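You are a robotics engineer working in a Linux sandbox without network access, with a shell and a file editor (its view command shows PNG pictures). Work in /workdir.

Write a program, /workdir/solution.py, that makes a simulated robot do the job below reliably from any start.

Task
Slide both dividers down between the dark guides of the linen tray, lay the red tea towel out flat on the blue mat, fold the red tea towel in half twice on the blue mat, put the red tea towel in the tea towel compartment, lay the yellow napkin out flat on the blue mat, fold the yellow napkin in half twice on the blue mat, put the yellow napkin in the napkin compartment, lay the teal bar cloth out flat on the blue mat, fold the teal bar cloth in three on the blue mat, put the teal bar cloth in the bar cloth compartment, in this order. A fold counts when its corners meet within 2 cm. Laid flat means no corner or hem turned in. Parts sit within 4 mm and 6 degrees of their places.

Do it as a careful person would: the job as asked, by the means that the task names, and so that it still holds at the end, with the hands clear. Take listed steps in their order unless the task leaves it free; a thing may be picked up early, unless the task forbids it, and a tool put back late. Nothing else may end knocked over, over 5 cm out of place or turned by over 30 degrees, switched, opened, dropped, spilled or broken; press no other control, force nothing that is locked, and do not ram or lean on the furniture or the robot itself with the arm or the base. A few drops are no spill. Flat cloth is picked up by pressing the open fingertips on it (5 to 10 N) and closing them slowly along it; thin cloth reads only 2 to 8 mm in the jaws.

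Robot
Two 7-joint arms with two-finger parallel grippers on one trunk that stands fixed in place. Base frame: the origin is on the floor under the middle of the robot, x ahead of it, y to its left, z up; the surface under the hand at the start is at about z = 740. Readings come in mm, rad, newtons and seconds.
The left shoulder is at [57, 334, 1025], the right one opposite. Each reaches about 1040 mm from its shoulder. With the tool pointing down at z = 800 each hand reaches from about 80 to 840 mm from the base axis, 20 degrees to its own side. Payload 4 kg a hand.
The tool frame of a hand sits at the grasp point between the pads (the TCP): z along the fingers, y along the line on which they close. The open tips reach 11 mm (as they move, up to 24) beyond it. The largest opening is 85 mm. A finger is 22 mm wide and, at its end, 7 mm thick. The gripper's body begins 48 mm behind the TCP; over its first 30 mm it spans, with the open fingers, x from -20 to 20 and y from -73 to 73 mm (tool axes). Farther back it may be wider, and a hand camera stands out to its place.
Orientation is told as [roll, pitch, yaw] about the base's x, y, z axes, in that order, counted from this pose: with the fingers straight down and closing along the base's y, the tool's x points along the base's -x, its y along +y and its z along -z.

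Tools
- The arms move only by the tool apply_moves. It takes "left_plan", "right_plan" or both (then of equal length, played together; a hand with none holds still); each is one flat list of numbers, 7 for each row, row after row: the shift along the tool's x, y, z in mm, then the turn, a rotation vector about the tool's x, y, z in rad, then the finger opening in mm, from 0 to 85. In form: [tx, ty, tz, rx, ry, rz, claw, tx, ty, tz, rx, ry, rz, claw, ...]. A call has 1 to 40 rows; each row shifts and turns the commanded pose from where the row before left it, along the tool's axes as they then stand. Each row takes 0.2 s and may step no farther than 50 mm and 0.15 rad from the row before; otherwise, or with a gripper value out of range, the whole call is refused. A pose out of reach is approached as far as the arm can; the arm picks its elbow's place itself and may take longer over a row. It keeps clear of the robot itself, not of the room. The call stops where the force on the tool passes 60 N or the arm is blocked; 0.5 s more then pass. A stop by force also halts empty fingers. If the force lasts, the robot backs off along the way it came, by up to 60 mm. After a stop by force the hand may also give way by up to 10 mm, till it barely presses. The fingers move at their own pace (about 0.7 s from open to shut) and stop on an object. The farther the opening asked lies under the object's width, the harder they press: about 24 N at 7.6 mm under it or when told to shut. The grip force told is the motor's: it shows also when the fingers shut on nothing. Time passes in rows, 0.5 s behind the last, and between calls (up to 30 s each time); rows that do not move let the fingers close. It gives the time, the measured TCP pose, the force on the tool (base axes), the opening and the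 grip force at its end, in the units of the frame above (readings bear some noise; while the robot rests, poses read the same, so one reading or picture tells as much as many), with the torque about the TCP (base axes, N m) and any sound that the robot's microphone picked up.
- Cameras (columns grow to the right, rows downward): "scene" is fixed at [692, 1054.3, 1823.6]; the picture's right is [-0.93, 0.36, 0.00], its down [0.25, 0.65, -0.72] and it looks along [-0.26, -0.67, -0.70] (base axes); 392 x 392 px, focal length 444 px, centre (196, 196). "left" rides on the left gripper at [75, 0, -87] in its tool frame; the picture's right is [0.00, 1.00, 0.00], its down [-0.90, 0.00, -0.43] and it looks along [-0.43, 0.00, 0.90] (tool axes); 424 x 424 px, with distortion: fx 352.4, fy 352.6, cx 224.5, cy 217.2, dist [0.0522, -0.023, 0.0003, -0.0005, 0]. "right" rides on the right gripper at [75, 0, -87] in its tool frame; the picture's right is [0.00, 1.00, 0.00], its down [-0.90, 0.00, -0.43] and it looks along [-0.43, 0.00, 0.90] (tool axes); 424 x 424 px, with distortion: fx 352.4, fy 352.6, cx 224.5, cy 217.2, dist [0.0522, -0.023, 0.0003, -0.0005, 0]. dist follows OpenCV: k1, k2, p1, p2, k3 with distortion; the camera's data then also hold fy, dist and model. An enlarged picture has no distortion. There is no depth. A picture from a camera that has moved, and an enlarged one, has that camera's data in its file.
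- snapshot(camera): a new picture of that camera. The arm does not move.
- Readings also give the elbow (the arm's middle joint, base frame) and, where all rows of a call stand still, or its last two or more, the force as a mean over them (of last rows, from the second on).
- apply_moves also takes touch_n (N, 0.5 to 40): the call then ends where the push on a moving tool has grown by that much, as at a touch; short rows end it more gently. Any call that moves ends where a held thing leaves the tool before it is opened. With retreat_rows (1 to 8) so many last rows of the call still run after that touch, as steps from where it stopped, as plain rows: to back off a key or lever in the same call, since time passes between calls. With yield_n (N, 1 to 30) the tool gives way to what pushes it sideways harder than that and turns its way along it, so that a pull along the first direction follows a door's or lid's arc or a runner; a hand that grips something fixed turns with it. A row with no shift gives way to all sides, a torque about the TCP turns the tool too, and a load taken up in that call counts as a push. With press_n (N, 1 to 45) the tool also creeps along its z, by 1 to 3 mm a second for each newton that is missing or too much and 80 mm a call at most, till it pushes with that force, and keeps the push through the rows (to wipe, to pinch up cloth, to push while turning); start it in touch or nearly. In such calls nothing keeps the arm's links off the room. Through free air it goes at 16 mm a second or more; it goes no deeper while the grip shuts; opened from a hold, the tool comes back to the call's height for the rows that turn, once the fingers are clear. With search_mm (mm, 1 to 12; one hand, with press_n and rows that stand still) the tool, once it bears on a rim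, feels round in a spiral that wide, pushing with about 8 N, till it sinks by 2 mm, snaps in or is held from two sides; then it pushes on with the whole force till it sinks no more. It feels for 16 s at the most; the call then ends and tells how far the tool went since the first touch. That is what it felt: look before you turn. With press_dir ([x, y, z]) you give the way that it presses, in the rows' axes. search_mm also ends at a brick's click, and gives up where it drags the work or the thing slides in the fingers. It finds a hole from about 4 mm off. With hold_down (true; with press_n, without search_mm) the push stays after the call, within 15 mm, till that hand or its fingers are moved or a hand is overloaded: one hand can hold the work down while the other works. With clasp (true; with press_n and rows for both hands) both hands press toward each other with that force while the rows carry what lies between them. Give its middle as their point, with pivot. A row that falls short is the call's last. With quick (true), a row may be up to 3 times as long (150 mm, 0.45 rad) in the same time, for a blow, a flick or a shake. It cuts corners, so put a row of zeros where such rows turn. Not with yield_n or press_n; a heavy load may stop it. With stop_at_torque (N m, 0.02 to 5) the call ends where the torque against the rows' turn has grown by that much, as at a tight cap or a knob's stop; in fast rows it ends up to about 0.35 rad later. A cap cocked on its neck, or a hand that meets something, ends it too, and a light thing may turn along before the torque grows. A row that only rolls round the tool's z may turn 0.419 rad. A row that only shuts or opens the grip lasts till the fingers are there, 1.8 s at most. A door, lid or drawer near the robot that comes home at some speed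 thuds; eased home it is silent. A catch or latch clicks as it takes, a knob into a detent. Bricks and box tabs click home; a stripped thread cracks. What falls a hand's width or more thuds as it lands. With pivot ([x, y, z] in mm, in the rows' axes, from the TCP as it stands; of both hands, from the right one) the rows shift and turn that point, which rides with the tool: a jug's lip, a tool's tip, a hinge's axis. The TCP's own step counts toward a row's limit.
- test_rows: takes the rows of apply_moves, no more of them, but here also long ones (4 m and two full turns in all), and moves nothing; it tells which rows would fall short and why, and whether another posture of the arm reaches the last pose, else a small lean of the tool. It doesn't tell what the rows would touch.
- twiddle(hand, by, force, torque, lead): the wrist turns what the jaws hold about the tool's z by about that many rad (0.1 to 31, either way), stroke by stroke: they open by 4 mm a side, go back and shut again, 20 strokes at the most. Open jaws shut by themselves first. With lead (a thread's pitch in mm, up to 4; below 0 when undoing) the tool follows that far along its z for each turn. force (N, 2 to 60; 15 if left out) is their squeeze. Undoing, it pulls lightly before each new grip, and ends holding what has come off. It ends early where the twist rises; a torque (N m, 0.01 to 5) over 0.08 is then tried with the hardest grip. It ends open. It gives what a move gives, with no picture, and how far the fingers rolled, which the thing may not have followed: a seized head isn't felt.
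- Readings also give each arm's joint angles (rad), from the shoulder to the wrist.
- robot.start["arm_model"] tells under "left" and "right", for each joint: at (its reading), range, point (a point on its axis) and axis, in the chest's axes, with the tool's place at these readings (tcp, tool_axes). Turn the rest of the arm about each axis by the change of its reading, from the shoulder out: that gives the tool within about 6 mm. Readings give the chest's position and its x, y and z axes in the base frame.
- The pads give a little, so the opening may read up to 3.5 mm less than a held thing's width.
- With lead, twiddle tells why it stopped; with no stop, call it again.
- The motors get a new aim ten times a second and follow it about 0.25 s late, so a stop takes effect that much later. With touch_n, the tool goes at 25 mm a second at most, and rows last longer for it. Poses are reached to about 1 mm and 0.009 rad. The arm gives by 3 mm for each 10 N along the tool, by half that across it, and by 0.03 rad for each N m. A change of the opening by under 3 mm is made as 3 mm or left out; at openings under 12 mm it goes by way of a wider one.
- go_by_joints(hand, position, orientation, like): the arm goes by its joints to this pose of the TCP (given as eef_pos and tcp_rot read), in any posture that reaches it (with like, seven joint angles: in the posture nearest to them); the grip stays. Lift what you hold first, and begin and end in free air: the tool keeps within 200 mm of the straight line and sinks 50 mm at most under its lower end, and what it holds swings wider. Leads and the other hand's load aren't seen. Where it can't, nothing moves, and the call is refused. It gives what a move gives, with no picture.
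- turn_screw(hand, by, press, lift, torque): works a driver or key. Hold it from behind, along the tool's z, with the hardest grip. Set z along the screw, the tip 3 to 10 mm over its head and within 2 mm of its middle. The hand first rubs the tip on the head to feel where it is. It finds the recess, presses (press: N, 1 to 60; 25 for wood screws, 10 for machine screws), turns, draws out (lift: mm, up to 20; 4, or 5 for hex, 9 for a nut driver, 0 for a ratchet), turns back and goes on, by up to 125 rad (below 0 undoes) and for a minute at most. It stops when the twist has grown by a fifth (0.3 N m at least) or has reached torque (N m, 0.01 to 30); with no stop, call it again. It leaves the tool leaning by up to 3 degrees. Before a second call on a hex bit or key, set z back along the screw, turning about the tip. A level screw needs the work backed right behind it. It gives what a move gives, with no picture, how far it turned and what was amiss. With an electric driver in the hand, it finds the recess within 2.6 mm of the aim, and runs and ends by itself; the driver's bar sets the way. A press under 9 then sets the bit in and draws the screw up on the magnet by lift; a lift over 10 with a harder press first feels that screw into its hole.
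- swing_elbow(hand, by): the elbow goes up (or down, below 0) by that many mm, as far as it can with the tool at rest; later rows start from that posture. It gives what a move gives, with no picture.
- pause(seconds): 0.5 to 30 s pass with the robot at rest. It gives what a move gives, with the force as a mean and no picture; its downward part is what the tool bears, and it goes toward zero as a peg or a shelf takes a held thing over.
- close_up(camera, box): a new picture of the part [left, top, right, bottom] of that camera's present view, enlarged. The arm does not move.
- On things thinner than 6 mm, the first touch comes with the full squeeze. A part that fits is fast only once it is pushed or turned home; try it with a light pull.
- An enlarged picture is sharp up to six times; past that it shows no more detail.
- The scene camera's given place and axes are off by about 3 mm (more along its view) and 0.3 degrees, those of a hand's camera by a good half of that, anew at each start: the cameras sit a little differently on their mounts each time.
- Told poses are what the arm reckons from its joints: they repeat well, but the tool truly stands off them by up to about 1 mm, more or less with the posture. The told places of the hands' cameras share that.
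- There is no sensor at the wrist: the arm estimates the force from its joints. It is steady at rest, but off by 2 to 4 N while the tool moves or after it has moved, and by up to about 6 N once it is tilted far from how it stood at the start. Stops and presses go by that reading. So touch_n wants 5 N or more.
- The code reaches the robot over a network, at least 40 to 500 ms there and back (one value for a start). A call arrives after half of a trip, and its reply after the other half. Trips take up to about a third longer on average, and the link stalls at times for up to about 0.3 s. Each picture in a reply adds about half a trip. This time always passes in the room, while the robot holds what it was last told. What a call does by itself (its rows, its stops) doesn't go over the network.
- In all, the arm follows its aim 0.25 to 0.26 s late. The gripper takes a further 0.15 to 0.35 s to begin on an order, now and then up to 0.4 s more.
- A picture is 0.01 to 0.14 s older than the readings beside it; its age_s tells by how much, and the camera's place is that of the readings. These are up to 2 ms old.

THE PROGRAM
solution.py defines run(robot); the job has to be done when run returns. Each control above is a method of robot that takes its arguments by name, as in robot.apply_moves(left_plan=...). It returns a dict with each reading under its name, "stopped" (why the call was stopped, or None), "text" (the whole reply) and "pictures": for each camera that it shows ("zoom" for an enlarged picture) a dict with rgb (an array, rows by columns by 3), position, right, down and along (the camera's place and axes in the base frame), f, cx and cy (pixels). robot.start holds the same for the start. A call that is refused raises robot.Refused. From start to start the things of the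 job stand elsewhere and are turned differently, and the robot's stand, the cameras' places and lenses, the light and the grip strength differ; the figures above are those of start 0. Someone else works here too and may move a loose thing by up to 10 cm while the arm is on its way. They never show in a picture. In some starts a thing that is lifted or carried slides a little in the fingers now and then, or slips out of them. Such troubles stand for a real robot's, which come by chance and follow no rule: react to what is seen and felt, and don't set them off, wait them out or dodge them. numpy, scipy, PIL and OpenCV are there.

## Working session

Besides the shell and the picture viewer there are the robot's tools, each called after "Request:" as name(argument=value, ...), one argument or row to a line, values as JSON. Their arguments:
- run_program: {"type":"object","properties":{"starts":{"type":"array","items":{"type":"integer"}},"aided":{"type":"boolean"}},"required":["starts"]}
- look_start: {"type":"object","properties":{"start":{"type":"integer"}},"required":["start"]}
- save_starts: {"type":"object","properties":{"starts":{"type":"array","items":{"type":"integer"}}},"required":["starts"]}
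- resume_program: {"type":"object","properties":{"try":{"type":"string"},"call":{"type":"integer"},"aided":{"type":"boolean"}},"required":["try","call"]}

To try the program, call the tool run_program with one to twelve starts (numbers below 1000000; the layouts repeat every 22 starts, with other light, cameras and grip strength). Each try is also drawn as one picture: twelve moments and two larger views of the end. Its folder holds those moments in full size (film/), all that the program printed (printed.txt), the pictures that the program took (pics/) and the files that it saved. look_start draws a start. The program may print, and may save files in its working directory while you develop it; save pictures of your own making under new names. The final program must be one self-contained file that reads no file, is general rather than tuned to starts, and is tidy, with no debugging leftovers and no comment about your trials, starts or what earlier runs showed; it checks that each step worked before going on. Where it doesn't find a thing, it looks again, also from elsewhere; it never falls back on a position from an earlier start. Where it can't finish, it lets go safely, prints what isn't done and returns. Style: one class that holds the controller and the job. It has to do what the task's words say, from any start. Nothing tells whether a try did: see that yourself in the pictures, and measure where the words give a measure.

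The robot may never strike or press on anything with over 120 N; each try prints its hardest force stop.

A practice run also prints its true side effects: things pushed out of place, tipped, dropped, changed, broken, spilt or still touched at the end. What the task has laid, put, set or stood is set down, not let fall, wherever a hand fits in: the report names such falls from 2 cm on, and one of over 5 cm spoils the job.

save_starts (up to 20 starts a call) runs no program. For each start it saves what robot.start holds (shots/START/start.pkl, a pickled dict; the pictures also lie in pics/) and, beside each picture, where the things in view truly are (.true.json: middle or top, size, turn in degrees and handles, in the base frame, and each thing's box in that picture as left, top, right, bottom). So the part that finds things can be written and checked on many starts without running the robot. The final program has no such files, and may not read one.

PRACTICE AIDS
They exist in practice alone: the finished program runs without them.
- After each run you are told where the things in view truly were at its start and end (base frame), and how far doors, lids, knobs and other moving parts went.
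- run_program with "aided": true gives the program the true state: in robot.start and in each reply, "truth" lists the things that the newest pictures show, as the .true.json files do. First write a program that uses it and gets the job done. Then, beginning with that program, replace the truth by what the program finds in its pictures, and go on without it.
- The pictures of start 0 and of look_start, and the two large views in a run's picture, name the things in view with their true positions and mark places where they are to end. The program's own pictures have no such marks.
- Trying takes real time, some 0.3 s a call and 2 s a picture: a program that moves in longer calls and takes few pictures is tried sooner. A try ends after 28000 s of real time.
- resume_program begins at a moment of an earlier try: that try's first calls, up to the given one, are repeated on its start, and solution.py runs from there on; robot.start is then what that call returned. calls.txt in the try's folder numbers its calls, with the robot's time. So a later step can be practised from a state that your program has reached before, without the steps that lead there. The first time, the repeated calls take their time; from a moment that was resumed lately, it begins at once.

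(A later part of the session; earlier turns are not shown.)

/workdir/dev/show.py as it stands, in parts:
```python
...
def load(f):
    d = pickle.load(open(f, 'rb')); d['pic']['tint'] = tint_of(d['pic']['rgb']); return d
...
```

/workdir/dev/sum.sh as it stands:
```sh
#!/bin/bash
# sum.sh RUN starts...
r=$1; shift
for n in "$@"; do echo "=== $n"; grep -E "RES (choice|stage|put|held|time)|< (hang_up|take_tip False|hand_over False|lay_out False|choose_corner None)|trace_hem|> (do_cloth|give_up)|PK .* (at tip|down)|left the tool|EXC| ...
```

```bash
cd /workdir; dev/sum.sh 063 113 115 117 118 119
```

```text
=== 113
94 159 > do_cloth yellow
104 185 < hang_up left
124 208 RES choice {roll: 0.28, slant: 0.37, cost: 1.28, risk: 0.00, sure: True}
129 216 PK 1 take_tip at tip r w38.0 c0 [18, 1, -22] 
133 225 > trace_hem left yellow [275.00] 26 0.92
138 236 LEFT THE TOOL
150 288 < trace_hem 275.00
161 304 PK 3 lay_out down l w1.6 c1 [8, 0, -20] r w1.6 c0 [13, 0, -23] 
166 312 RES stage yellow 0 (0.98, 749.0, [[553, -144, 743], [560, 128, 745], [290, 147, 743], [279, -127, 749]]) pairs [272. 271. 271. 274.] spread 392.0
178 336 RES stage yellow 1 (0.51, 756.0, [[328, -183, 743], [330, 92, 743], [321, 93, 744], [343, -182, 749]]) pairs [15.  9.  9. 15.] spread 276.0
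196 364 RES held left 2.1 25.4
206 378 RES stage yellow 2 (0.26, 758.0, [[332, -187, 743], [338, -183, 747], [335, -189, 743], [344, -186, 744]]) pairs [4. 7. 4. 7.] spread 12.0
225 406 RES held right 2.9 25.1
233 422 RES put yellow 3.61 [ 1.48 17.88] 0.95 (0.25, 768.0, [[422, -535, 749], [419, -515, 754], [417, -519, 749], [425, -519, 750]]) spread 20.0
233 422 > do_cloth red
245 444 > give_up_hold
255 463 RES stage red none (0.26, 796.0, [[765, 388, 741], [808, 344, 741], [750, 286, 741], [547, 354, 741]]) pairs [ 62.  62.  82. 214.] spread 261.0
269 514 < hang_up left
293 540 RES choice {roll: -0.42, slant: 0.44, cost: 1.77, risk: 0.00, sure: False}
298 549 PK 12 take_tip at tip r w38.0 c1 [21, -31, 7] 
357 637 > give_up_hold
367 656 RES stage red none (0.16, 798.0, [[461, -127, 747], [465, -142, 752], [435, -53, 743], [470, -143, 743]]) pairs [16.  5. 78.  5.] spread 97.0
371 664 RES time up
=== 115
90 158 > do_cloth yellow
100 183 < hang_up left
124 209 RES choice {roll: 0.28, slant: 0.37, cost: 0.96, risk: 0.05, sure: True}
129 218 PK 1 take_tip at tip r w38.4 c0 [20, 1, -21] 
133 226 > trace_hem left yellow [275.00] 26 0.92
151 319 > trace_hem left yellow [275.00] 46 0.62
161 350 < trace_hem 275.00
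167 362 PK 3 lay_out down l w1.6 c1 [36, -9, -11] r w1.6 c0 [20, 0, -21] 
172 370 RES stage yellow 0 (0.97, 753.0, [[561, -130, 743], [543, 138, 744], [279, 138, 743], [286, -135, 746]]) pairs [269. 264. 264. 273.] spread 389.0
184 395 RES stage yellow 1 (0.5, 754.0, [[322, -175, 743], [327, 95, 748], [325, 104, 749], [321, -171, 748]]) pairs [4. 9. 9. 4.] spread 279.0
203 425 RES held left 2.0 41.8
213 442 RES stage yellow 2 (0.26, 765.0, [[324, -180, 743], [329, -178, 748], [329, -188, 743], [324, -177, 743]]) pairs [3. 5. 9. 3.] spread 12.0
233 472 RES held right 2.0 41.7
238 481 RES stage yellow 2 (0.27, 765.0, [[283, -168, 743], [309, -178, 747], [309, -187, 743], [281, -163, 746]]) pairs [5. 9. 9. 5.] spread 37.0
258 514 RES held right 2.0 41.9
263 523 RES stage yellow 2 (0.26, 765.0, [[264, -166, 743], [288, -175, 748], [293, -184, 744], [262, -162, 747]]) pairs [ 4. 10. 10.  4.] spread 38.0
283 554 RES held right 2.4 42.1
288 562 RES stage yellow 2 (0.26, 764.0, [[215, -135, 739], [234, -154, 748], [235, -165, 751], [213, -130, 745]]) pairs [ 5. 11. 11.  5.] spread 41.0
312 595 REFUSED apply_moves row 1 steps farther than a row can; nothing moved
312 595 EXC Traceback (most recent call last):
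=== 117
93 167 > do_cloth yellow
103 194 < hang_up left
135 236 RES choice {roll: 0.60, slant: 0.51, cost: 1.61, risk: 0.30, sure: False}
140 251 PK 1 take_tip at tip r w38.1 c2 [2, 7, -25] 
156 278 RES choice {roll: 0.00, slant: 0.69, cost: 1.02, risk: 0.00, sure: True}
161 288 PK 2 take_tip at tip l w38.4 c0 [21, 0, -12] 
165 299 > trace_hem right yellow [275.00] 26 1.24
177 336 < trace_hem 275.00
183 350 PK 4 lay_out down l w1.7 c0 [19, 0, -14] r w1.7 c3 [12, 0, -20] 
188 358 RES stage yellow 0 (0.98, 749.0, [[605, 177, 743], [332, 162, 744], [341, -110, 743], [614, -90, 744]]) pairs [267. 272. 272. 267.] spread 390.0
200 387 RES stage yellow 1 (0.5, 759.0, [[379, 149, 743], [374, 142, 745], [372, -132, 743], [376, -122, 743]]) pairs [ 9.  9. 11. 11.] spread 281.0
218 416 RES held left 2.5 23.3
228 431 RES stage yellow 2 (0.26, 763.0, [[371, -129, 746], [371, -126, 744], [375, -134, 744], [377, -124, 743]]) pairs [3. 3. 6. 6.] spread 10.0
247 460 RES held right 3.1 22.6
255 476 RES put yellow 14.99 [-4.37 28.57] 0.99 (0.26, 782.0, [[474, -464, 760], [462, -450, 749], [460, -447, 749], [511, -417, 749]]) spread 60.0
258 480 RES stage yellow none (0.26, 782.0, [[474, -464, 760], [462, -450, 749], [460, -447, 749], [511, -417, 749]]) pairs [18.  4.  4. 59.] spread 60.0
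272 517 < hang_up right
300 553 RES choice {roll: 0.14, slant: 0.97, cost: 1.03, risk: 0.05, sure: True}
305 562 PK 13 take_tip at tip l w38.1 c2 [21, 1, -5] 
309 571 > trace_hem right yellow [275.00] 26 1.52
318 612 < trace_hem 275.00
324 627 PK 15 lay_out down l w1.7 c2 [19, 0, -3] r w2.0 c1 [12, 0, -22] 
329 636 RES stage yellow 0 (0.98, 750.0, [[337, -104, 743], [609, -93, 744], [606, 172, 744], [334, 169, 743]]) pairs [272. 265. 265. 272.] spread 385.0
341 663 RES stage yellow 1 (0.49, 757.0, [[377, -134, 743], [376, -127, 743], [372, 141, 743], [372, 139, 744]]) pairs [7. 7. 2. 2.] spread 275.0
359 691 RES held left 2.0 22.5
369 706 RES stage yellow 2 (0.26, 769.0, [[380, -136, 744], [379, -130, 743], [376, -131, 749], [383, -136, 746]]) pairs [3. 3. 3. 3.] spread 9.0
388 736 RES held right 2.8 23.0
396 754 RES put yellow -9.50 [-4.54 -1.95] 0.87 (0.26, 770.0, [[471, -474, 750], [465, -465, 749], [468, -465, 754], [474, -473, 752]]) spread 12.0
396 754 > do_cloth red
399 757 RES time up
=== 118
93 165 > do_cloth red
103 188 < hang_up left
127 222 RES choice {roll: -0.14, slant: 0.48, cost: 1.05, risk: 0.00, sure: True}
132 230 PK 1 take_tip at tip r w37.9 c1 [19, -2, -12] 
136 240 > trace_hem left red [273.00, 412.00] 26 1.03
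146 282 LEFT THE TOOL
149 300 < trace_hem 273.00
152 308 > trace_hem right red [412.00] 26 0.55
165 366 > trace_hem right red [412.00] 46 0.25
176 415 < trace_hem 412.00
183 429 PK 3 lay_out down l w1.5 c0 [22, -3, -64] r w2.0 c3 [-3, 0, -8] 
188 437 RES stage red none (0.97, 755.0, [[575, 213, 741], [300, 215, 744], [299, -200, 743], [570, -194, 745]]) pairs [275. 275. 271. 271.] spread 497.0
199 473 < hang_up left
207 481 RES choice {roll: 0.14, slant: 0.97, cost: 1.39, risk: 0.00, sure: True}
212 489 PK 4 take_tip at tip r w37.9 c3 [13, 4, -12] 
216 498 > trace_hem left red [273.00, 412.00] 26 1.52
227 540 < trace_hem 412.00
233 555 PK 6 lay_out down l w1.5 c0 [25, 4, -25] r w1.5 c3 [13, 0, -10] 
238 562 RES stage red 0 (0.98, 754.0, [[557, 181, 743], [286, 188, 744], [280, -229, 743], [552, -220, 743]]) pairs [271. 271. 272. 272.] spread 495.0
250 586 RES stage red 1 (0.49, 770.0, [[324, 189, 743], [317, 188, 744], [334, -228, 751], [361, -219, 755]]) pairs [ 7.  7. 28. 28.] spread 417.0
269 616 RES held left 2.4 30.9
279 632 RES stage red 2 (0.27, 779.0, [[313, -204, 743], [327, -218, 750], [334, -233, 754], [361, -222, 754]]) pairs [20. 17. 17. 29.] spread 51.0
289 652 RES stage red 2 (0.29, 778.0, [[308, -115, 743], [335, -141, 749], [341, -165, 756], [368, -153, 755]]) pairs [37. 25. 25. 30.] spread 71.0
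299 670 RES stage red 2 (0.29, 778.0, [[312, -106, 743], [339, -131, 749], [346, -156, 757], [373, -144, 755]]) pairs [37. 26. 26. 30.] spread 72.0
319 700 RES held right 2.8 31.1
327 720 RES put red -8.54 [ 8.34 23.14] 0.96 (0.29, 811.0, [[589, -368, 749], [608, -532, 754], [609, -566, 754], [618, -563, 752]]) spread 199.0
327 720 > do_cloth yellow
330 722 RES time up
=== 119
94 159 > do_cloth yellow
104 184 < hang_up left
124 208 RES choice {roll: 0.14, slant: 0.38, cost: 1.14, risk: 0.00, sure: True}
129 217 PK 1 take_tip at tip r w38.4 c0 [21, -10, -9] 
133 227 > trace_hem left yellow [275.00] 26 0.93
146 283 < trace_hem 275.00
153 296 PK 3 lay_out down l w1.6 c1 [32, 2, -10] r w1.6 c0 [19, 1, -7] 
158 304 RES stage yellow 0 (0.98, 748.0, [[561, -63, 743], [548, 206, 743], [275, 202, 743], [285, -71, 743]]) pairs [269. 269. 273. 273.] spread 390.0
170 332 RES stage yellow 1 (0.51, 768.0, [[330, -65, 743], [348, 203, 743], [327, 206, 743], [319, -71, 743]]) pairs [13. 21. 21. 13.] spread 277.0
189 364 RES held left 2.0 38.6
199 380 RES stage yellow 2 (0.26, 775.0, [[337, -69, 743], [346, -68, 747], [328, -74, 744], [326, -74, 743]]) pairs [9. 9. 2. 2.] spread 21.0
219 413 RES held right 2.9 37.8
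227 429 RES put yellow 6.51 [13.5 16.5] 1.09 (0.27, 771.0, [[407, -394, 749], [434, -412, 766], [408, -417, 749], [407, -416, 749]]) spread 32.0
227 429 > do_cloth red
239 454 < hang_up left
259 477 RES choice {roll: 0.14, slant: 1.16, cost: 2.23, risk: 0.45, sure: False}
264 490 PK 12 take_tip at tip r w38.0 c1 [10, 44, 12] 
308 561 > give_up_hold
318 580 RES stage red none (0.17, 801.0, [[446, -8, 760], [420, 41, 769], [385, -28, 744], [404, 11, 743]]) pairs [46. 34. 43. 34.] spread 77.0
329 613 < hang_up left
349 637 RES choice {roll: 0.28, slant: 0.37, cost: 1.29, risk: 0.50, sure: False}
354 648 PK 13 take_tip at tip r w38.0 c3 [19, -9, -30] 
378 687 RES choice {roll: 0.14, slant: 0.58, cost: 0.57, risk: 0.00, sure: True}
383 697 PK 14 take_tip at tip l w37.6 c1 [23, -13, 3] 
387 706 > trace_hem right red [273.00, 412.00] 26 1.13
409 822 > trace_hem right red [273.00, 412.00] 46 0.83
426 898 < trace_hem 273.00
429 906 > trace_hem left red [412.00] 26 0.55
441 967 > trace_hem left red [412.00] 46 0.25
446 978 LEFT THE TOOL
449 985 LEFT THE TOOL
473 1019 RES choice {roll: 0.14, slant: 0.68, cost: 1.59, risk: 0.00, sure: False}
478 1034 PK 15 take_tip at tip l w38.4 c2 [26, 5, -30] 
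522 1104 RES choice {roll: -0.14, slant: 0.68, cost: 0.91, risk: 0.40, sure: False}
527 1117 PK 16 take_tip at tip r w38.0 c0 [28, -14, 1] 
535 1140 > give_up_hold
545 1159 RES stage red none (0.19, 812.0, [[463, 75, 747], [437, 101, 743], [466, 37, 743], [366, -9, 743]]) pairs [ 37.  37.  38. 110.] spread 131.0
549 1172 RES time up
```

```bash
cd /workdir; cat dev/peeks.py dev/stages.py; grep -n "PK" runs/063_start1{04,09,10,12,13,15,17,19}/log.txt | grep -E "carry|scoop" | cut -c1-230
```

```text
"""peeks.py RUNGLOB regex cols size : tile the peeks whose PK log lines match."""
import sys, re; sys.path.insert(0, '/workdir/dev')
from show import *
ims = []; size = int(sys.argv[4])
for d in sorted(sum([glob.glob(f'/workdir/runs/{g}') for g in sys.argv[1].split(',')], [])):
    for l in open(d + '/log.txt'):
        m = re.search(r'PK (\d+) (.*)', l)
        if m and re.search(sys.argv[2], m.group(2)):
            n = int(m.group(1))
            for k in ([n - 1, n] if ' down ' in l else [n]):
                im = cv2.resize(cv2.imread(f'{d}/peek{k:02d}.png')[..., ::-1], (size, size)); cv2.putText(im, f'{d[-2:]}/{k}', (5, size - 8), 0, .6, (0, 255, 0), 2); ims.append(im)
            if len(sys.argv) > 5: print(d[-2:], m.group(0)[:int(sys.argv[5])])
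tile(ims, int(sys.argv[3]))
"""stages.py RUN colour stage... : top views of the looks that matched these stages."""
import sys, re; sys.path.insert(0, '/workdir/dev')
from show import *
def looks(run):
    out = []
    for d in sorted(glob.glob(f'/workdir/runs/{run}*')):
        L = sorted(glob.glob(d + '/look*.pkl')); st = []; seen = False
        for l in open(d + '/log.txt'):
            if '  Q ' in l: seen = True
            m = re.search(r'RES stage (\w+) (\w+)', l)
            if m and seen: st.append(m.groups()); seen = False
        out += [(f, *s) for f, s in zip(L, st)]
    return out
if __name__ == '__main__':
    fs = [f for f, c, s in looks(sys.argv[1]) if c in sys.argv[2].split(',') and s in sys.argv[3].split(',')]
    tile([look(f, half=int(sys.argv[5]), step=float(sys.argv[6])) for f in fs], int(sys.argv[4])); print(len(fs))
runs/063_start104/log.txt:246:[190   411  727] PK 4 scoop lift l w55.9 c1 [-87, -47, -25] (0.45, 809.0, [[309, 242, 743], [313, 241, 745], [323, -174, 745], [326, -168, 743]])
runs/063_start104/log.txt:249:[193   414  737] PK 5 scoop pinned l w55.9 c1 [-87, -48, -27] (0.48, 786.0, [[309, 244, 743], [313, 243, 745], [324, -172, 745], [327, -166, 743]])
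runs/063_start104/log.txt:316:[229   478  870] PK 8 scoop lift l w2.7 c1 [-25, -117, 49] (0.23, 798.0, [[290, -59, 747], [292, -60, 746], [297, -83, 745], [300, -78, 743]])
runs/063_start104/log.txt:319:[232   481  883] PK 9 scoop pinned l w2.7 c3 [-52, -121, 24] (0.25, 773.0, [[290, -58, 747], [291, -60, 746], [295, -83, 745], [299, -77, 743]])
runs/063_start104/log.txt:321:[234   483  891] PK 10 carry in r w55.9 c1 [-69, 30, -1] (0.25, 768.0, [[290, -57, 747], [291, -59, 746], [295, -82, 748], [299, -77, 743]])
runs/063_start104/log.txt:331:[242   502  956] PK 11 carry end r w4.1 c3 [-54, 30, -16] (0.25, 787.0, [[589, -462, 769], [590, -470, 760], [599, -497, 769], [603, -498, 761]])
runs/063_start109/log.txt:226:[185   401  711] PK 4 scoop lift l w56.0 c1 [-97, -45, -22] (0.41, 806.0, [[317, 207, 743], [314, 198, 743], [337, -68, 743], [336, -69, 744]])
runs/063_start109/log.txt:229:[188   405  721] PK 5 scoop pinned l w56.3 c0 [-81, -49, -29] (0.46, 771.0, [[324, 206, 744], [319, 198, 744], [335, -68, 743], [334, -69, 744]])
runs/063_start109/log.txt:274:[214   456  829] PK 8 scoop lift l w1.9 c1 [-30, -104, 49] (0.24, 802.0, [[318, -71, 750], [318, -54, 748], [298, -59, 743], [297, -60, 744]])
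runs/063_start109/log.txt:277:[217   460  841] PK 9 scoop pinned l w1.9 c1 [-42, -114, 15] (0.24, 776.0, [[317, -71, 750], [316, -54, 748], [297, -59, 743], [297, -60, 744]])
runs/063_start109/log.txt:279:[219   462  851] PK 10 carry in r w56.0 c1 [-62, 28, -2] (0.25, 779.0, [[311, -64, 752], [312, -48, 749], [289, -49, 743], [289, -50, 744]])
runs/063_start109/log.txt:319:[238   501  933] PK 11 scoop lift l w1.9 c1 [-38, -75, 55] (0.25, 810.0, [[284, -61, 750], [302, -53, 746], [262, -43, 743], [261, -43, 744]])
runs/063_start109/log.txt:322:[241   505  945] PK 12 scoop pinned l w1.9 c1 [-51, -89, 20] (0.25, 775.0, [[286, -61, 750], [306, -56, 746], [262, -42, 743], [261, -43, 744]])
runs/063_start109/log.txt:324:[243   508  954] PK 13 carry in r w56.0 c1 [-31, 28, -18] (0.26, 775.0, [[283, -54, 754], [304, -51, 756], [258, -32, 743], [256, -33, 744]])
runs/063_start109/log.txt:372:[270   568 1048] PK 14 scoop lift l w2.9 c1 [-42, -68, 55] (0.25, 810.0, [[259, -49, 749], [279, -44, 747], [231, -17, 741], [230, -17, 742]])
runs/063_start109/log.txt:375:[273   572 1061] PK 15 scoop pinned l w2.9 c1 [-54, -79, 21] (0.26, 773.0, [[260, -49, 747], [279, -43, 746], [232, -17, 741], [231, -17, 742]])
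runs/063_start109/log.txt:377:[275   574 1067] PK 16 carry in r w56.3 c1 [-108, 40, -20] (0.26, 773.0, [[260, -49, 747], [279, -43, 746], [232, -17, 741], [231, -17, 742]])
runs/063_start110/log.txt:397:[303   726 1359] PK 8 scoop lift l w56.4 c1 [-100, -44, -18] (0.46, 796.0, [[290, 241, 743], [294, 236, 743], [328, -172, 743], [319, -167, 745]])
runs/063_start110/log.txt:401:[307   731 1380] PK 9 scoop pinned l w56.4 c1 [-100, -44, -19] (0.49, 770.0, [[291, 242, 743], [294, 237, 743], [328, -172, 743], [319, -167, 745]])
runs/063_start110/log.txt:512:[363   837 1572] PK 12 scoop lift l w3.7 c1 [-22, -102, 35] (0.22, 812.0, [[293, -83, 757], [287, -55, 759], [298, -87, 743], [289, -81, 743]])
runs/063_start110/log.txt:516:[367   842 1589] PK 13 scoop pinned l w32.5 c1 [-41, -125, 1] (0.25, 778.0, [[301, -87, 758], [296, -61, 760], [299, -89, 744], [293, -84, 743]])
runs/063_start110/log.txt:518:[369   844 1595] PK 14 carry in r w56.4 c1 [-58, 10, 0] (0.25, 786.0, [[294, -76, 765], [290, -51, 762], [287, -76, 751], [284, -72, 748]])
runs/063_start112/log.txt:417:[364   666 1326] PK 8 scoop lift l w56.0 c3 [-91, -49, -27] (0.46, 804.0, [[329, -167, 744], [337, -166, 745], [314, 246, 744], [313, 243, 743]])
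runs/063_start112/log.txt:420:[367   669 1335] PK 9 scoop pinned l w56.0 c2 [-92, -48, -29] (0.48, 769.0, [[329, -167, 744], [337, -166, 745], [312, 244, 745], [311, 243, 743]])
runs/063_start112/log.txt:487:[403   729 1468] PK 12 scoop lift l w2.8 c3 [-39, -98, 50] (0.21, 814.0, [[306, -84, 743], [313, -85, 744], [313, -85, 746], [311, -76, 749]])
runs/063_start112/log.txt:490:[406   732 1480] PK 13 scoop pinned l w2.8 c3 [-52, -109, 17] (0.23, 782.0, [[309, -84, 743], [317, -86, 745], [317, -85, 747], [318, -76, 750]])
runs/063_start112/log.txt:492:[408   734 1486] PK 14 carry in r w56.3 c3 [-55, 29, -20] (0.23, 782.0, [[308, -84, 745], [318, -85, 747], [318, -84, 753], [318, -74, 756]])
runs/063_start112/log.txt:502:[416   752 1562] PK 15 carry end r w3.9 c3 [-53, -6, -16] (0.24, 804.0, [[593, -487, 768], [604, -484, 771], [603, -470, 782], [604, -460, 779]])
runs/063_start113/log.txt:233:[187   354  621] PK 4 scoop lift l w55.9 c1 [-102, -46, -21] (0.46, 800.0, [[332, -187, 743], [308, 87, 743], [300, 87, 744], [346, -185, 750]])
runs/063_start113/log.txt:236:[190   356  628] PK 5 scoop pinned l w55.9 c1 [-102, -45, -20] (0.49, 775.0, [[332, -187, 743], [308, 86, 743], [299, 87, 744], [345, -185, 749]])
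runs/063_start113/log.txt:281:[216   396  717] PK 8 scoop lift l w3.9 c3 [-56, -73, 63] (0.19, 830.0, [[330, -194, 743], [333, -190, 746], [331, -196, 743], [340, -192, 744]])
runs/063_start113/log.txt:284:[219   398  727] PK 9 scoop pinned l w3.6 c3 [-68, -92, 30] (0.22, 795.0, [[328, -194, 743], [331, -190, 747], [330, -196, 743], [339, -192, 744]])
runs/063_start113/log.txt:286:[221   400  733] PK 10 carry in r w56.4 c3 [-48, 38, -29] (0.22, 795.0, [[322, -188, 746], [324, -184, 752], [323, -190, 751], [332, -186, 753]])
runs/063_start113/log.txt:296:[229   416  790] PK 11 carry end r w3.1 c3 [-50, 6, -22] (0.23, 782.0, [[439, -529, 749], [419, -506, 773], [418, -514, 768], [427, -511, 771]])
runs/063_start115/log.txt:244:[193   412  721] PK 4 scoop lift l w56.0 c1 [-102, -40, -21] (0.45, 796.0, [[324, -178, 743], [307, 91, 748], [305, 100, 749], [323, -174, 748]])
runs/063_start115/log.txt:248:[197   417  736] PK 5 scoop pinned l w56.0 c1 [-103, -40, -21] (0.49, 767.0, [[324, -178, 743], [306, 91, 748], [304, 99, 749], [323, -174, 748]])
runs/063_start115/log.txt:293:[223   460  834] PK 8 scoop lift l w2.4 c1 [-49, -93, 56] (0.24, 806.0, [[302, -184, 743], [321, -183, 747], [320, -193, 743], [302, -180, 745]])
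runs/063_start115/log.txt:297:[227   464  849] PK 9 scoop pinned l w32.0 c1 [-60, -119, 21] (0.25, 767.0, [[298, -179, 743], [320, -181, 747], [320, -191, 743], [297, -176, 746]])
runs/063_start115/log.txt:299:[229   466  855] PK 10 carry in r w56.0 c1 [-59, 36, -13] (0.25, 767.0, [[292, -170, 743], [313, -172, 748], [313, -182, 744], [290, -165, 746]])
runs/063_start115/log.txt:339:[248   500  919] PK 11 scoop lift l w2.4 c1 [-54, -90, 59] (0.25, 803.0, [[266, -170, 743], [293, -178, 747], [293, -187, 743], [264, -165, 746]])
runs/063_start115/log.txt:343:[252   506  935] PK 12 scoop pinned l w32.0 c1 [-67, -115, 24] (0.27, 766.0, [[266, -168, 743], [293, -176, 747], [292, -185, 743], [264, -163, 746]])
runs/063_start115/log.txt:345:[254   508  942] PK 13 carry in r w56.0 c1 [-39, 28, -20] (0.25, 770.0, [[262, -161, 743], [287, -167, 758], [285, -174, 758], [261, -157, 747]])
runs/063_start115/log.txt:385:[273   542 1009] PK 14 scoop lift l w2.4 c2 [-67, -74, 66] (0.23, 805.0, [[242, -165, 741], [264, -174, 748], [274, -184, 743], [240, -161, 747]])
runs/063_start115/log.txt:389:[277   547 1027] PK 15 scoop pinned l w32.0 c2 [-78, -97, 29] (0.25, 773.0, [[239, -157, 741], [267, -167, 748], [276, -179, 747], [238, -153, 747]])
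runs/063_start115/log.txt:391:[279   548 1032] PK 16 carry in r w56.4 c2 [-41, 38, -37] (0.25, 776.0, [[237, -150, 741], [267, -161, 753], [274, -173, 757], [236, -146, 747]])
runs/063_start115/log.txt:438:[305   589 1098] PK 17 scoop lift l w2.4 c1 [-63, -81, 65] (0.24, 801.0, [[201, -135, 731], [218, -150, 744], [219, -161, 743], [197, -130, 737]])
runs/063_start115/log.txt:442:[309   594 1115] PK 18 scoop pinned l w32.4 c1 [-77, -103, 31] (0.26, 765.0, [[201, -135, 730], [220, -151, 744], [221, -163, 745], [197, -130, 736]])
runs/063_start115/log.txt:444:[311   595 1117] PK 19 carry in r w56.0 c2 [-155, 102, 120] (0.26, 765.0, [[201, -135, 730], [220, -151, 744], [221, -163, 745], [197, -130, 736]])
runs/063_start117/log.txt:253:[209   405  787] PK 5 scoop lift l w56.0 c0 [-93, -47, -22] (0.46, 796.0, [[362, 145, 743], [357, 138, 745], [375, -134, 743], [378, -124, 743]])
runs/063_start117/log.txt:256:[212   408  795] PK 6 scoop pinned l w56.0 c1 [-97, -41, -16] (0.49, 771.0, [[360, 144, 743], [358, 137, 745], [375, -134, 743], [378, -124, 743]])
runs/063_start117/log.txt:301:[238   449  893] PK 9 scoop lift l w2.0 c0 [-56, -101, 59] (0.23, 798.0, [[364, -137, 745], [346, -129, 744], [348, -137, 744], [351, -126, 743]])
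runs/063_start117/log.txt:304:[241   452  905] PK 10 scoop pinned l w2.0 c0 [-70, -105, 23] (0.23, 778.0, [[370, -138, 749], [346, -129, 744], [348, -137, 743], [350, -127, 743]])
runs/063_start117/log.txt:306:[243   454  913] PK 11 carry in r w56.3 c0 [-53, 38, -21] (0.25, 777.0, [[363, -126, 750], [335, -110, 744], [321, -106, 743], [325, -96, 743]])
runs/063_start117/log.txt:316:[251   470  970] PK 12 carry end r w2.8 c3 [-15, 1, 24] (0.23, 792.0, [[472, -458, 778], [459, -443, 749], [462, -447, 749], [511, -417, 748]])
runs/063_start117/log.txt:459:[350   680 1413] PK 16 scoop lift l w56.3 c3 [-95, -44, -20] (0.45, 798.0, [[380, -135, 743], [378, -129, 743], [355, 137, 743], [358, 136, 744]])
runs/063_start117/log.txt:462:[353   683 1420] PK 17 scoop pinned l w56.3 c3 [-96, -44, -19] (0.48, 774.0, [[380, -136, 743], [379, -129, 743], [353, 137, 743], [356, 135, 744]])
runs/063_start117/log.txt:507:[379   724 1530] PK 20 scoop lift l w3.1 c3 [-59, -91, 59] (0.2, 803.0, [[375, -143, 743], [372, -137, 743], [369, -138, 748], [377, -143, 746]])
runs/063_start117/log.txt:510:[382   727 1541] PK 21 scoop pinned l w3.1 c3 [-70, -101, 24] (0.22, 793.0, [[374, -142, 744], [371, -136, 743], [369, -137, 750], [377, -142, 748]])
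runs/063_start117/log.txt:512:[384   729 1551] PK 22 carry in r w56.3 c3 [-53, 37, -30] (0.23, 791.0, [[370, -137, 749], [364, -130, 743], [365, -132, 753], [374, -137, 754]])
runs/063_start117/log.txt:522:[392   746 1617] PK 23 carry end r w2.8 c3 [-52, 9, -26] (0.25, 781.0, [[474, -473, 763], [468, -466, 749], [465, -461, 771], [474, -469, 771]])
runs/063_start119/log.txt:226:[179   350  601] PK 4 scoop lift l w56.4 c1 [-75, -50, -29] (0.45, 802.0, [[337, -65, 743], [338, 205, 743], [313, 206, 743], [327, -70, 743]])
runs/063_start119/log.txt:230:[183   356  616] PK 5 scoop pinned l w56.4 c1 [-82, -49, -29] (0.48, 783.0, [[337, -65, 743], [332, 204, 743], [308, 204, 743], [327, -71, 743]])
runs/063_start119/log.txt:275:[209   400  708] PK 8 scoop lift l w2.3 c1 [-51, -68, 57] (0.21, 813.0, [[315, -72, 743], [335, -73, 747], [306, -77, 744], [305, -78, 743]])
runs/063_start119/log.txt:279:[213   405  726] PK 9 scoop pinned l w32.8 c1 [-61, -107, 21] (0.25, 786.0, [[308, -70, 743], [331, -70, 747], [302, -76, 744], [300, -76, 743]])
runs/063_start119/log.txt:281:[215   406  733] PK 10 carry in r w56.4 c1 [-45, 33, -23] (0.25, 778.0, [[301, -64, 743], [327, -65, 755], [299, -71, 744], [296, -70, 743]])
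runs/063_start119/log.txt:291:[223   422  791] PK 11 carry end r w2.9 c1 [-45, -11, -21] (0.26, 785.0, [[407, -394, 750], [432, -399, 785], [408, -415, 757], [410, -416, 749]])
```

```bash
cd /workdir; python3 dev/peeks.py '063_start104,063_start109,063_start112,063_start113,063_start117,063_start119' 'carry (in|end)' 6 300; python3 -c "
import cv2; print(cv2.imread('dev/v.png').shape)"
```

```text
(900, 1800, 3)
```

View /workdir/dev/v.png

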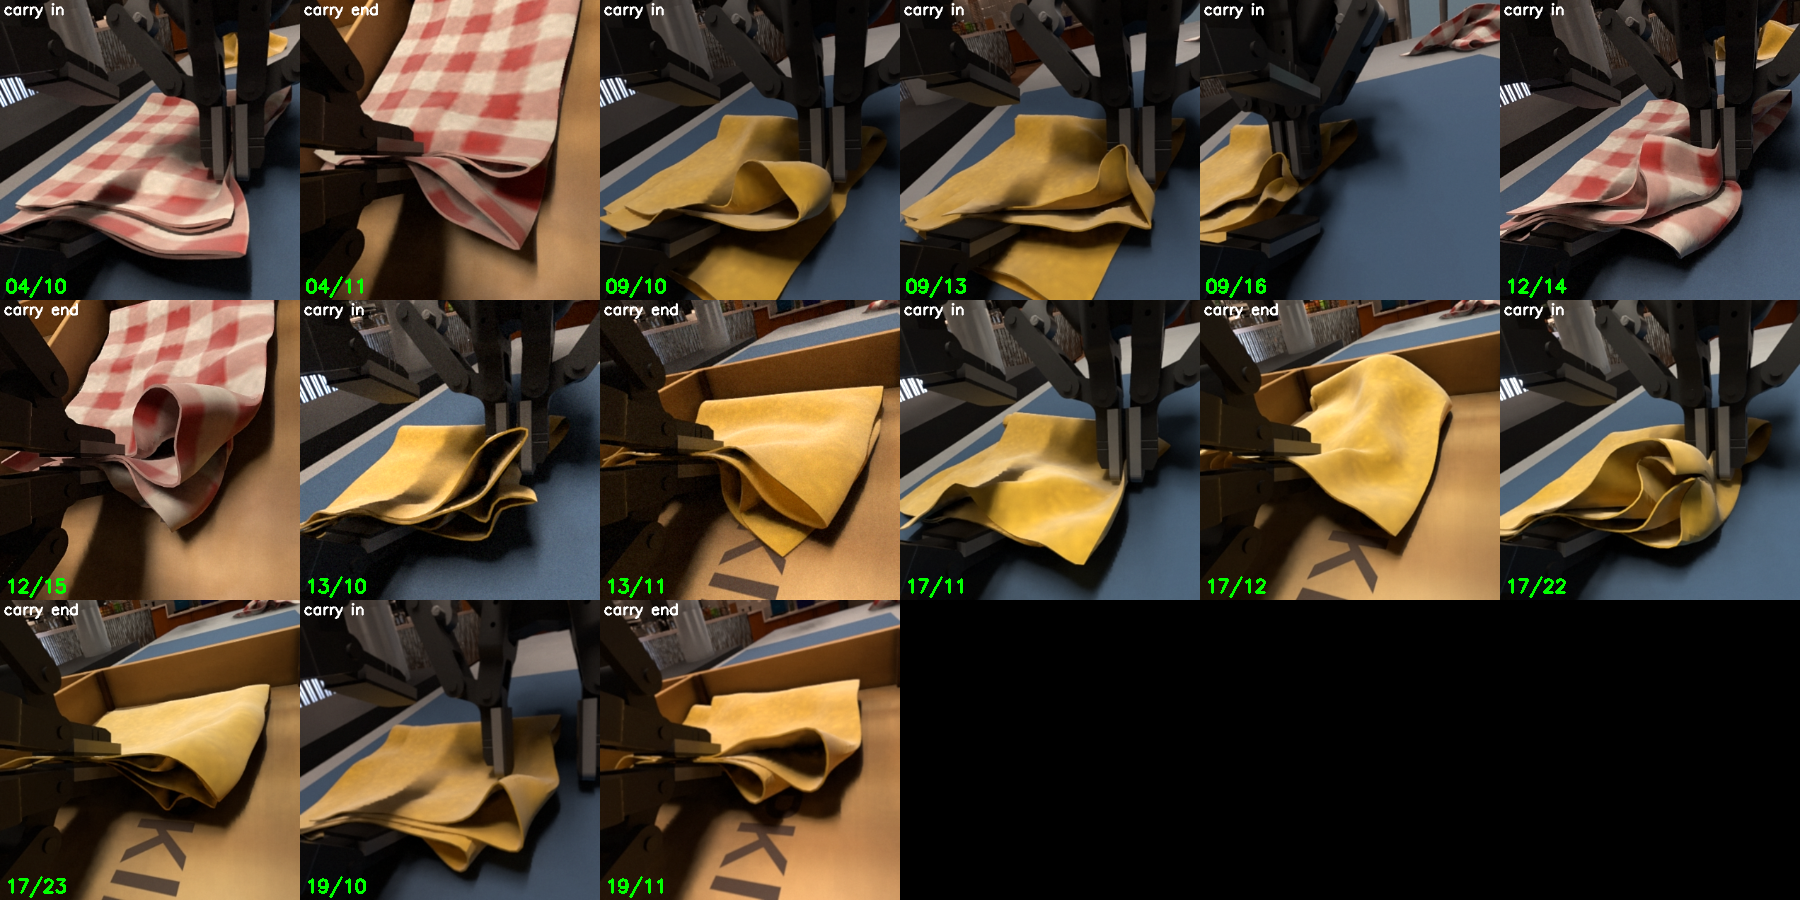

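```bash
cd /workdir; for n in 104 110 112; do echo == $n; awk '/> slide /{p=1} /> look_at_mat/{p=0} p' runs/063_start$n/log.txt | cut -c1-175; done | head -70; python3 -c "
import pickle
for n in (104,110,112,109,113,115): print(n, pickle.load(open(f'runs/063_start{n}/state.pkl','rb'))['level'])"
```

```text
== 104
[210   440  809] > slide [[ 311.24   33.64]
 [ 316.87 -170.2 ]
 [ 460.35 -163.45]
 [ 447.64   40.48]] [ 0.   83.52]
[211   447  813]     . apply 24  l[378   7 838] w60.0 F[-0.9  0.5  1.3] j[ 0.7  0.6 -0.1  1.8  0.1  0.8  0.7] r[ 400 -398 1067] w85.2 F[ 0.2 -1.5  0.4] j[-0.7  0.1 -0.6  1.7  
[212   448  814]     . apply 1  l[380   6 797] w60.0 F[ 1.4  0.3 -0.5] j[ 0.7  0.7 -0.1  1.8  0.1  0.7  0.7]
[213   450  816]     . apply 5 {'touch_n': 6} l[379   7 775] w60.0 F[ 0.7 -0.6 -0.3] j[ 0.8  0.7 -0.1  1.8  0.1  0.6  0.7]
[214   452  819]     . apply 5 {'press_n': 5} l[379   7 765] w60.4 F[ 0.2 -0.3  2.2] j[ 0.8  0.7 -0.1  1.8  0.1  0.6  0.7]
[215   454  824]     . apply 7 {'press_n': 5} l[379  90 764] w60.4 F[-0.1 -1.5  5.9] j[ 0.6  0.7 -0.1  2.   0.1  0.5  0.8]
[216   455  827]     . apply 2  l[379  90 822] w60.0 F[ 1.5 -0.2  0. ] j[ 0.6  0.5 -0.1  2.   0.1  0.6  0.8]
[216   455  827] < put_away False
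== 110
[324   758 1450] > slide [[ 305.3    26.73]
 [ 314.31 -174.69]
 [ 450.98 -167.17]
 [ 440.48   35.34]] [ 0.   90.28]
[325   765 1457]     . apply 24  l[375   2 838] w60.5 F[-0.2 -0.1  0.6] j[ 0.8  0.6 -0.1  1.8  0.1  0.8  0.7] r[ 400 -399 1064] w85.2 F[0.7 0.7 0.3] j[-1.2  0.6 -1.6  1.7 -2.6
[326   766 1457]     . apply 1  l[373   0 797] w60.5 F[-1.3 -0.2  1. ] j[ 0.8  0.7 -0.1  1.8  0.1  0.7  0.6]
[327   768 1460]     . apply 5 {'touch_n': 6} l[373   2 774] w60.5 F[-0.4  1.5  2.3] j[ 0.8  0.7 -0.1  1.8  0.1  0.6  0.6]
[328   770 1464]     . apply 5 {'press_n': 5} l[373   2 770] w60.5 F[1.2 1.7 2.5] j[ 0.8  0.7 -0.1  1.8  0.1  0.6  0.6]
[329   772 1473]     . apply 8 {'press_n': 5} l[372  92 764] w60.8 F[-1.  -2.1  4. ] j[ 0.6  0.7 -0.1  2.   0.1  0.4  0.8]
[330   773 1476]     . apply 2  l[373  92 824] w60.5 F[-1.  -0.2 -0.4] j[ 0.6  0.5 -0.1  2.   0.1  0.6  0.8]
[330   773 1476] < put_away False
[334   779 1484] > slide [[ 306.09  113.24]
 [ 304.78 -107.78]
 [ 447.81 -102.12]
 [ 440.37  103.47]] [ 0.  24.3]
[335   786 1488]     . apply 25  l[373  77 838] w60.5 F[-0.4  1.2 -0.2] j[ 0.6  0.5 -0.2  2.   0.1  0.7  0.9] r[ 441 -118 1096] w85.2 F[-0.2  0.7 -0.9] j[-0.2  0.6 -1.3  1.3 -
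[336   787 1488]     . apply 1  l[372  78 796] w60.5 F[-0.5  1.8 -0.3] j[ 0.6  0.6 -0.1  2.   0.1  0.6  0.8]
[337   789 1491]     . apply 5 {'touch_n': 6} l[372  78 774] w60.5 F[0.3 0.8 0.8] j[ 0.6  0.7 -0.1  2.   0.1  0.5  0.8]
[338   790 1495]     . apply 5 {'press_n': 5} l[373  78 771] w60.5 F[0.3 0.4 2.9] j[ 0.6  0.7 -0.1  2.   0.1  0.5  0.8]
[339   792 1499]     . apply 3 {'press_n': 5} l[374 102 769] w60.5 F[-1.5 -1.   1.4] j[ 0.5  0.6 -0.1  2.   0.1  0.5  0.9]
[340   793 1502]     . apply 2  l[372 103 829] w60.5 F[ 1.2  0.2 -0.3] j[ 0.5  0.5 -0.1  2.   0.1  0.6  0.9]
[340   793 1502] < put_away False
[344   798 1509] > slide [[ 306.85  113.92]
 [ 304.82 -106.93]
 [ 448.41 -102.12]
 [ 440.11  104.35]] [ 0.   23.88]
[345   806 1513]     . apply 25  l[373  80 836] w60.5 F[0.3 0.4 0.5] j[ 0.6  0.5 -0.2  2.   0.1  0.7  0.8] r[ 441 -120 1097] w85.2 F[ 1.3  2.  -1.1] j[-0.2  0.6 -1.3  1.3 -2.6
[346   806 1514]     . apply 1  l[374  79 796] w60.5 F[ 0.4 -0.1  0.5] j[ 0.6  0.6 -0.2  2.   0.2  0.6  0.8]
[347   808 1516]     . apply 5 {'touch_n': 6} l[373  80 775] w60.5 F[2.  0.3 0.3] j[ 0.6  0.6 -0.1  2.   0.2  0.5  0.8]
[348   810 1521]     . apply 5 {'press_n': 5} l[373  80 768] w60.5 F[3.5 1.6 1.5] j[ 0.6  0.7 -0.1  2.   0.2  0.5  0.8]
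[349   811 1524]     . apply 2 {'press_n': 5} l[374 104 766] w60.5 F[ 0.6 -0.5  0.3] j[ 0.5  0.7 -0.1  2.1  0.2  0.4  0.8]
[350   812 1526]     . apply 2  l[373 103 826] w60.5 F[ 2.6 -1.8 -0.6] j[ 0.5  0.5 -0.2  2.   0.2  0.6  0.9]
[350   812 1526] < put_away False
== 112
[384   693 1405] > slide [[ 314.23   31.8 ]
 [ 328.46 -171.15]
 [ 466.65 -159.99]
 [ 449.45   40.73]] [ 0.   85.42]
[385   699 1408]     . apply 24  l[383   7 836] w59.9 F[ 0.7 -0.8 -1.1] j[0.8 0.6 0.  1.8 0.  0.8 0.7] r[ 398 -400 1066] w85.1 F[ 0.8  2.  -1.2] j[ 0.6  0.1  0.9  1.7 -0.1  1.
[386   700 1409]     . apply 1  l[382   6 797] w59.9 F[-0.3  0.3  1.1] j[ 0.8  0.7  0.   1.8 -0.   0.7  0.7]
[387   701 1410]     . apply 5 {'touch_n': 6} l[381   7 774] w59.9 F[ 0.  -1.6 -0.3] j[ 0.8  0.7  0.   1.8 -0.   0.6  0.7]
[388   703 1414]     . apply 5 {'press_n': 5} l[381   6 764] w60.5 F[0.6 0.5 3.6] j[ 0.8  0.7  0.   1.8 -0.   0.6  0.7]
[389   705 1421]     . apply 8 {'press_n': 5} l[382  91 764] w60.5 F[-0.5 -1.2  4.1] j[ 0.6  0.7 -0.   2.   0.   0.5  0.9]
[390   706 1424]     . apply 2  l[381  92 821] w59.9 F[ 0.2 -0.5 -1. ] j[ 0.6  0.5 -0.   2.   0.   0.6  0.8]
[390   706 1424] < put_away False
104 742.0
110 742.0
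112 742.0
109 742.0
113 742.0
115 742.0
```

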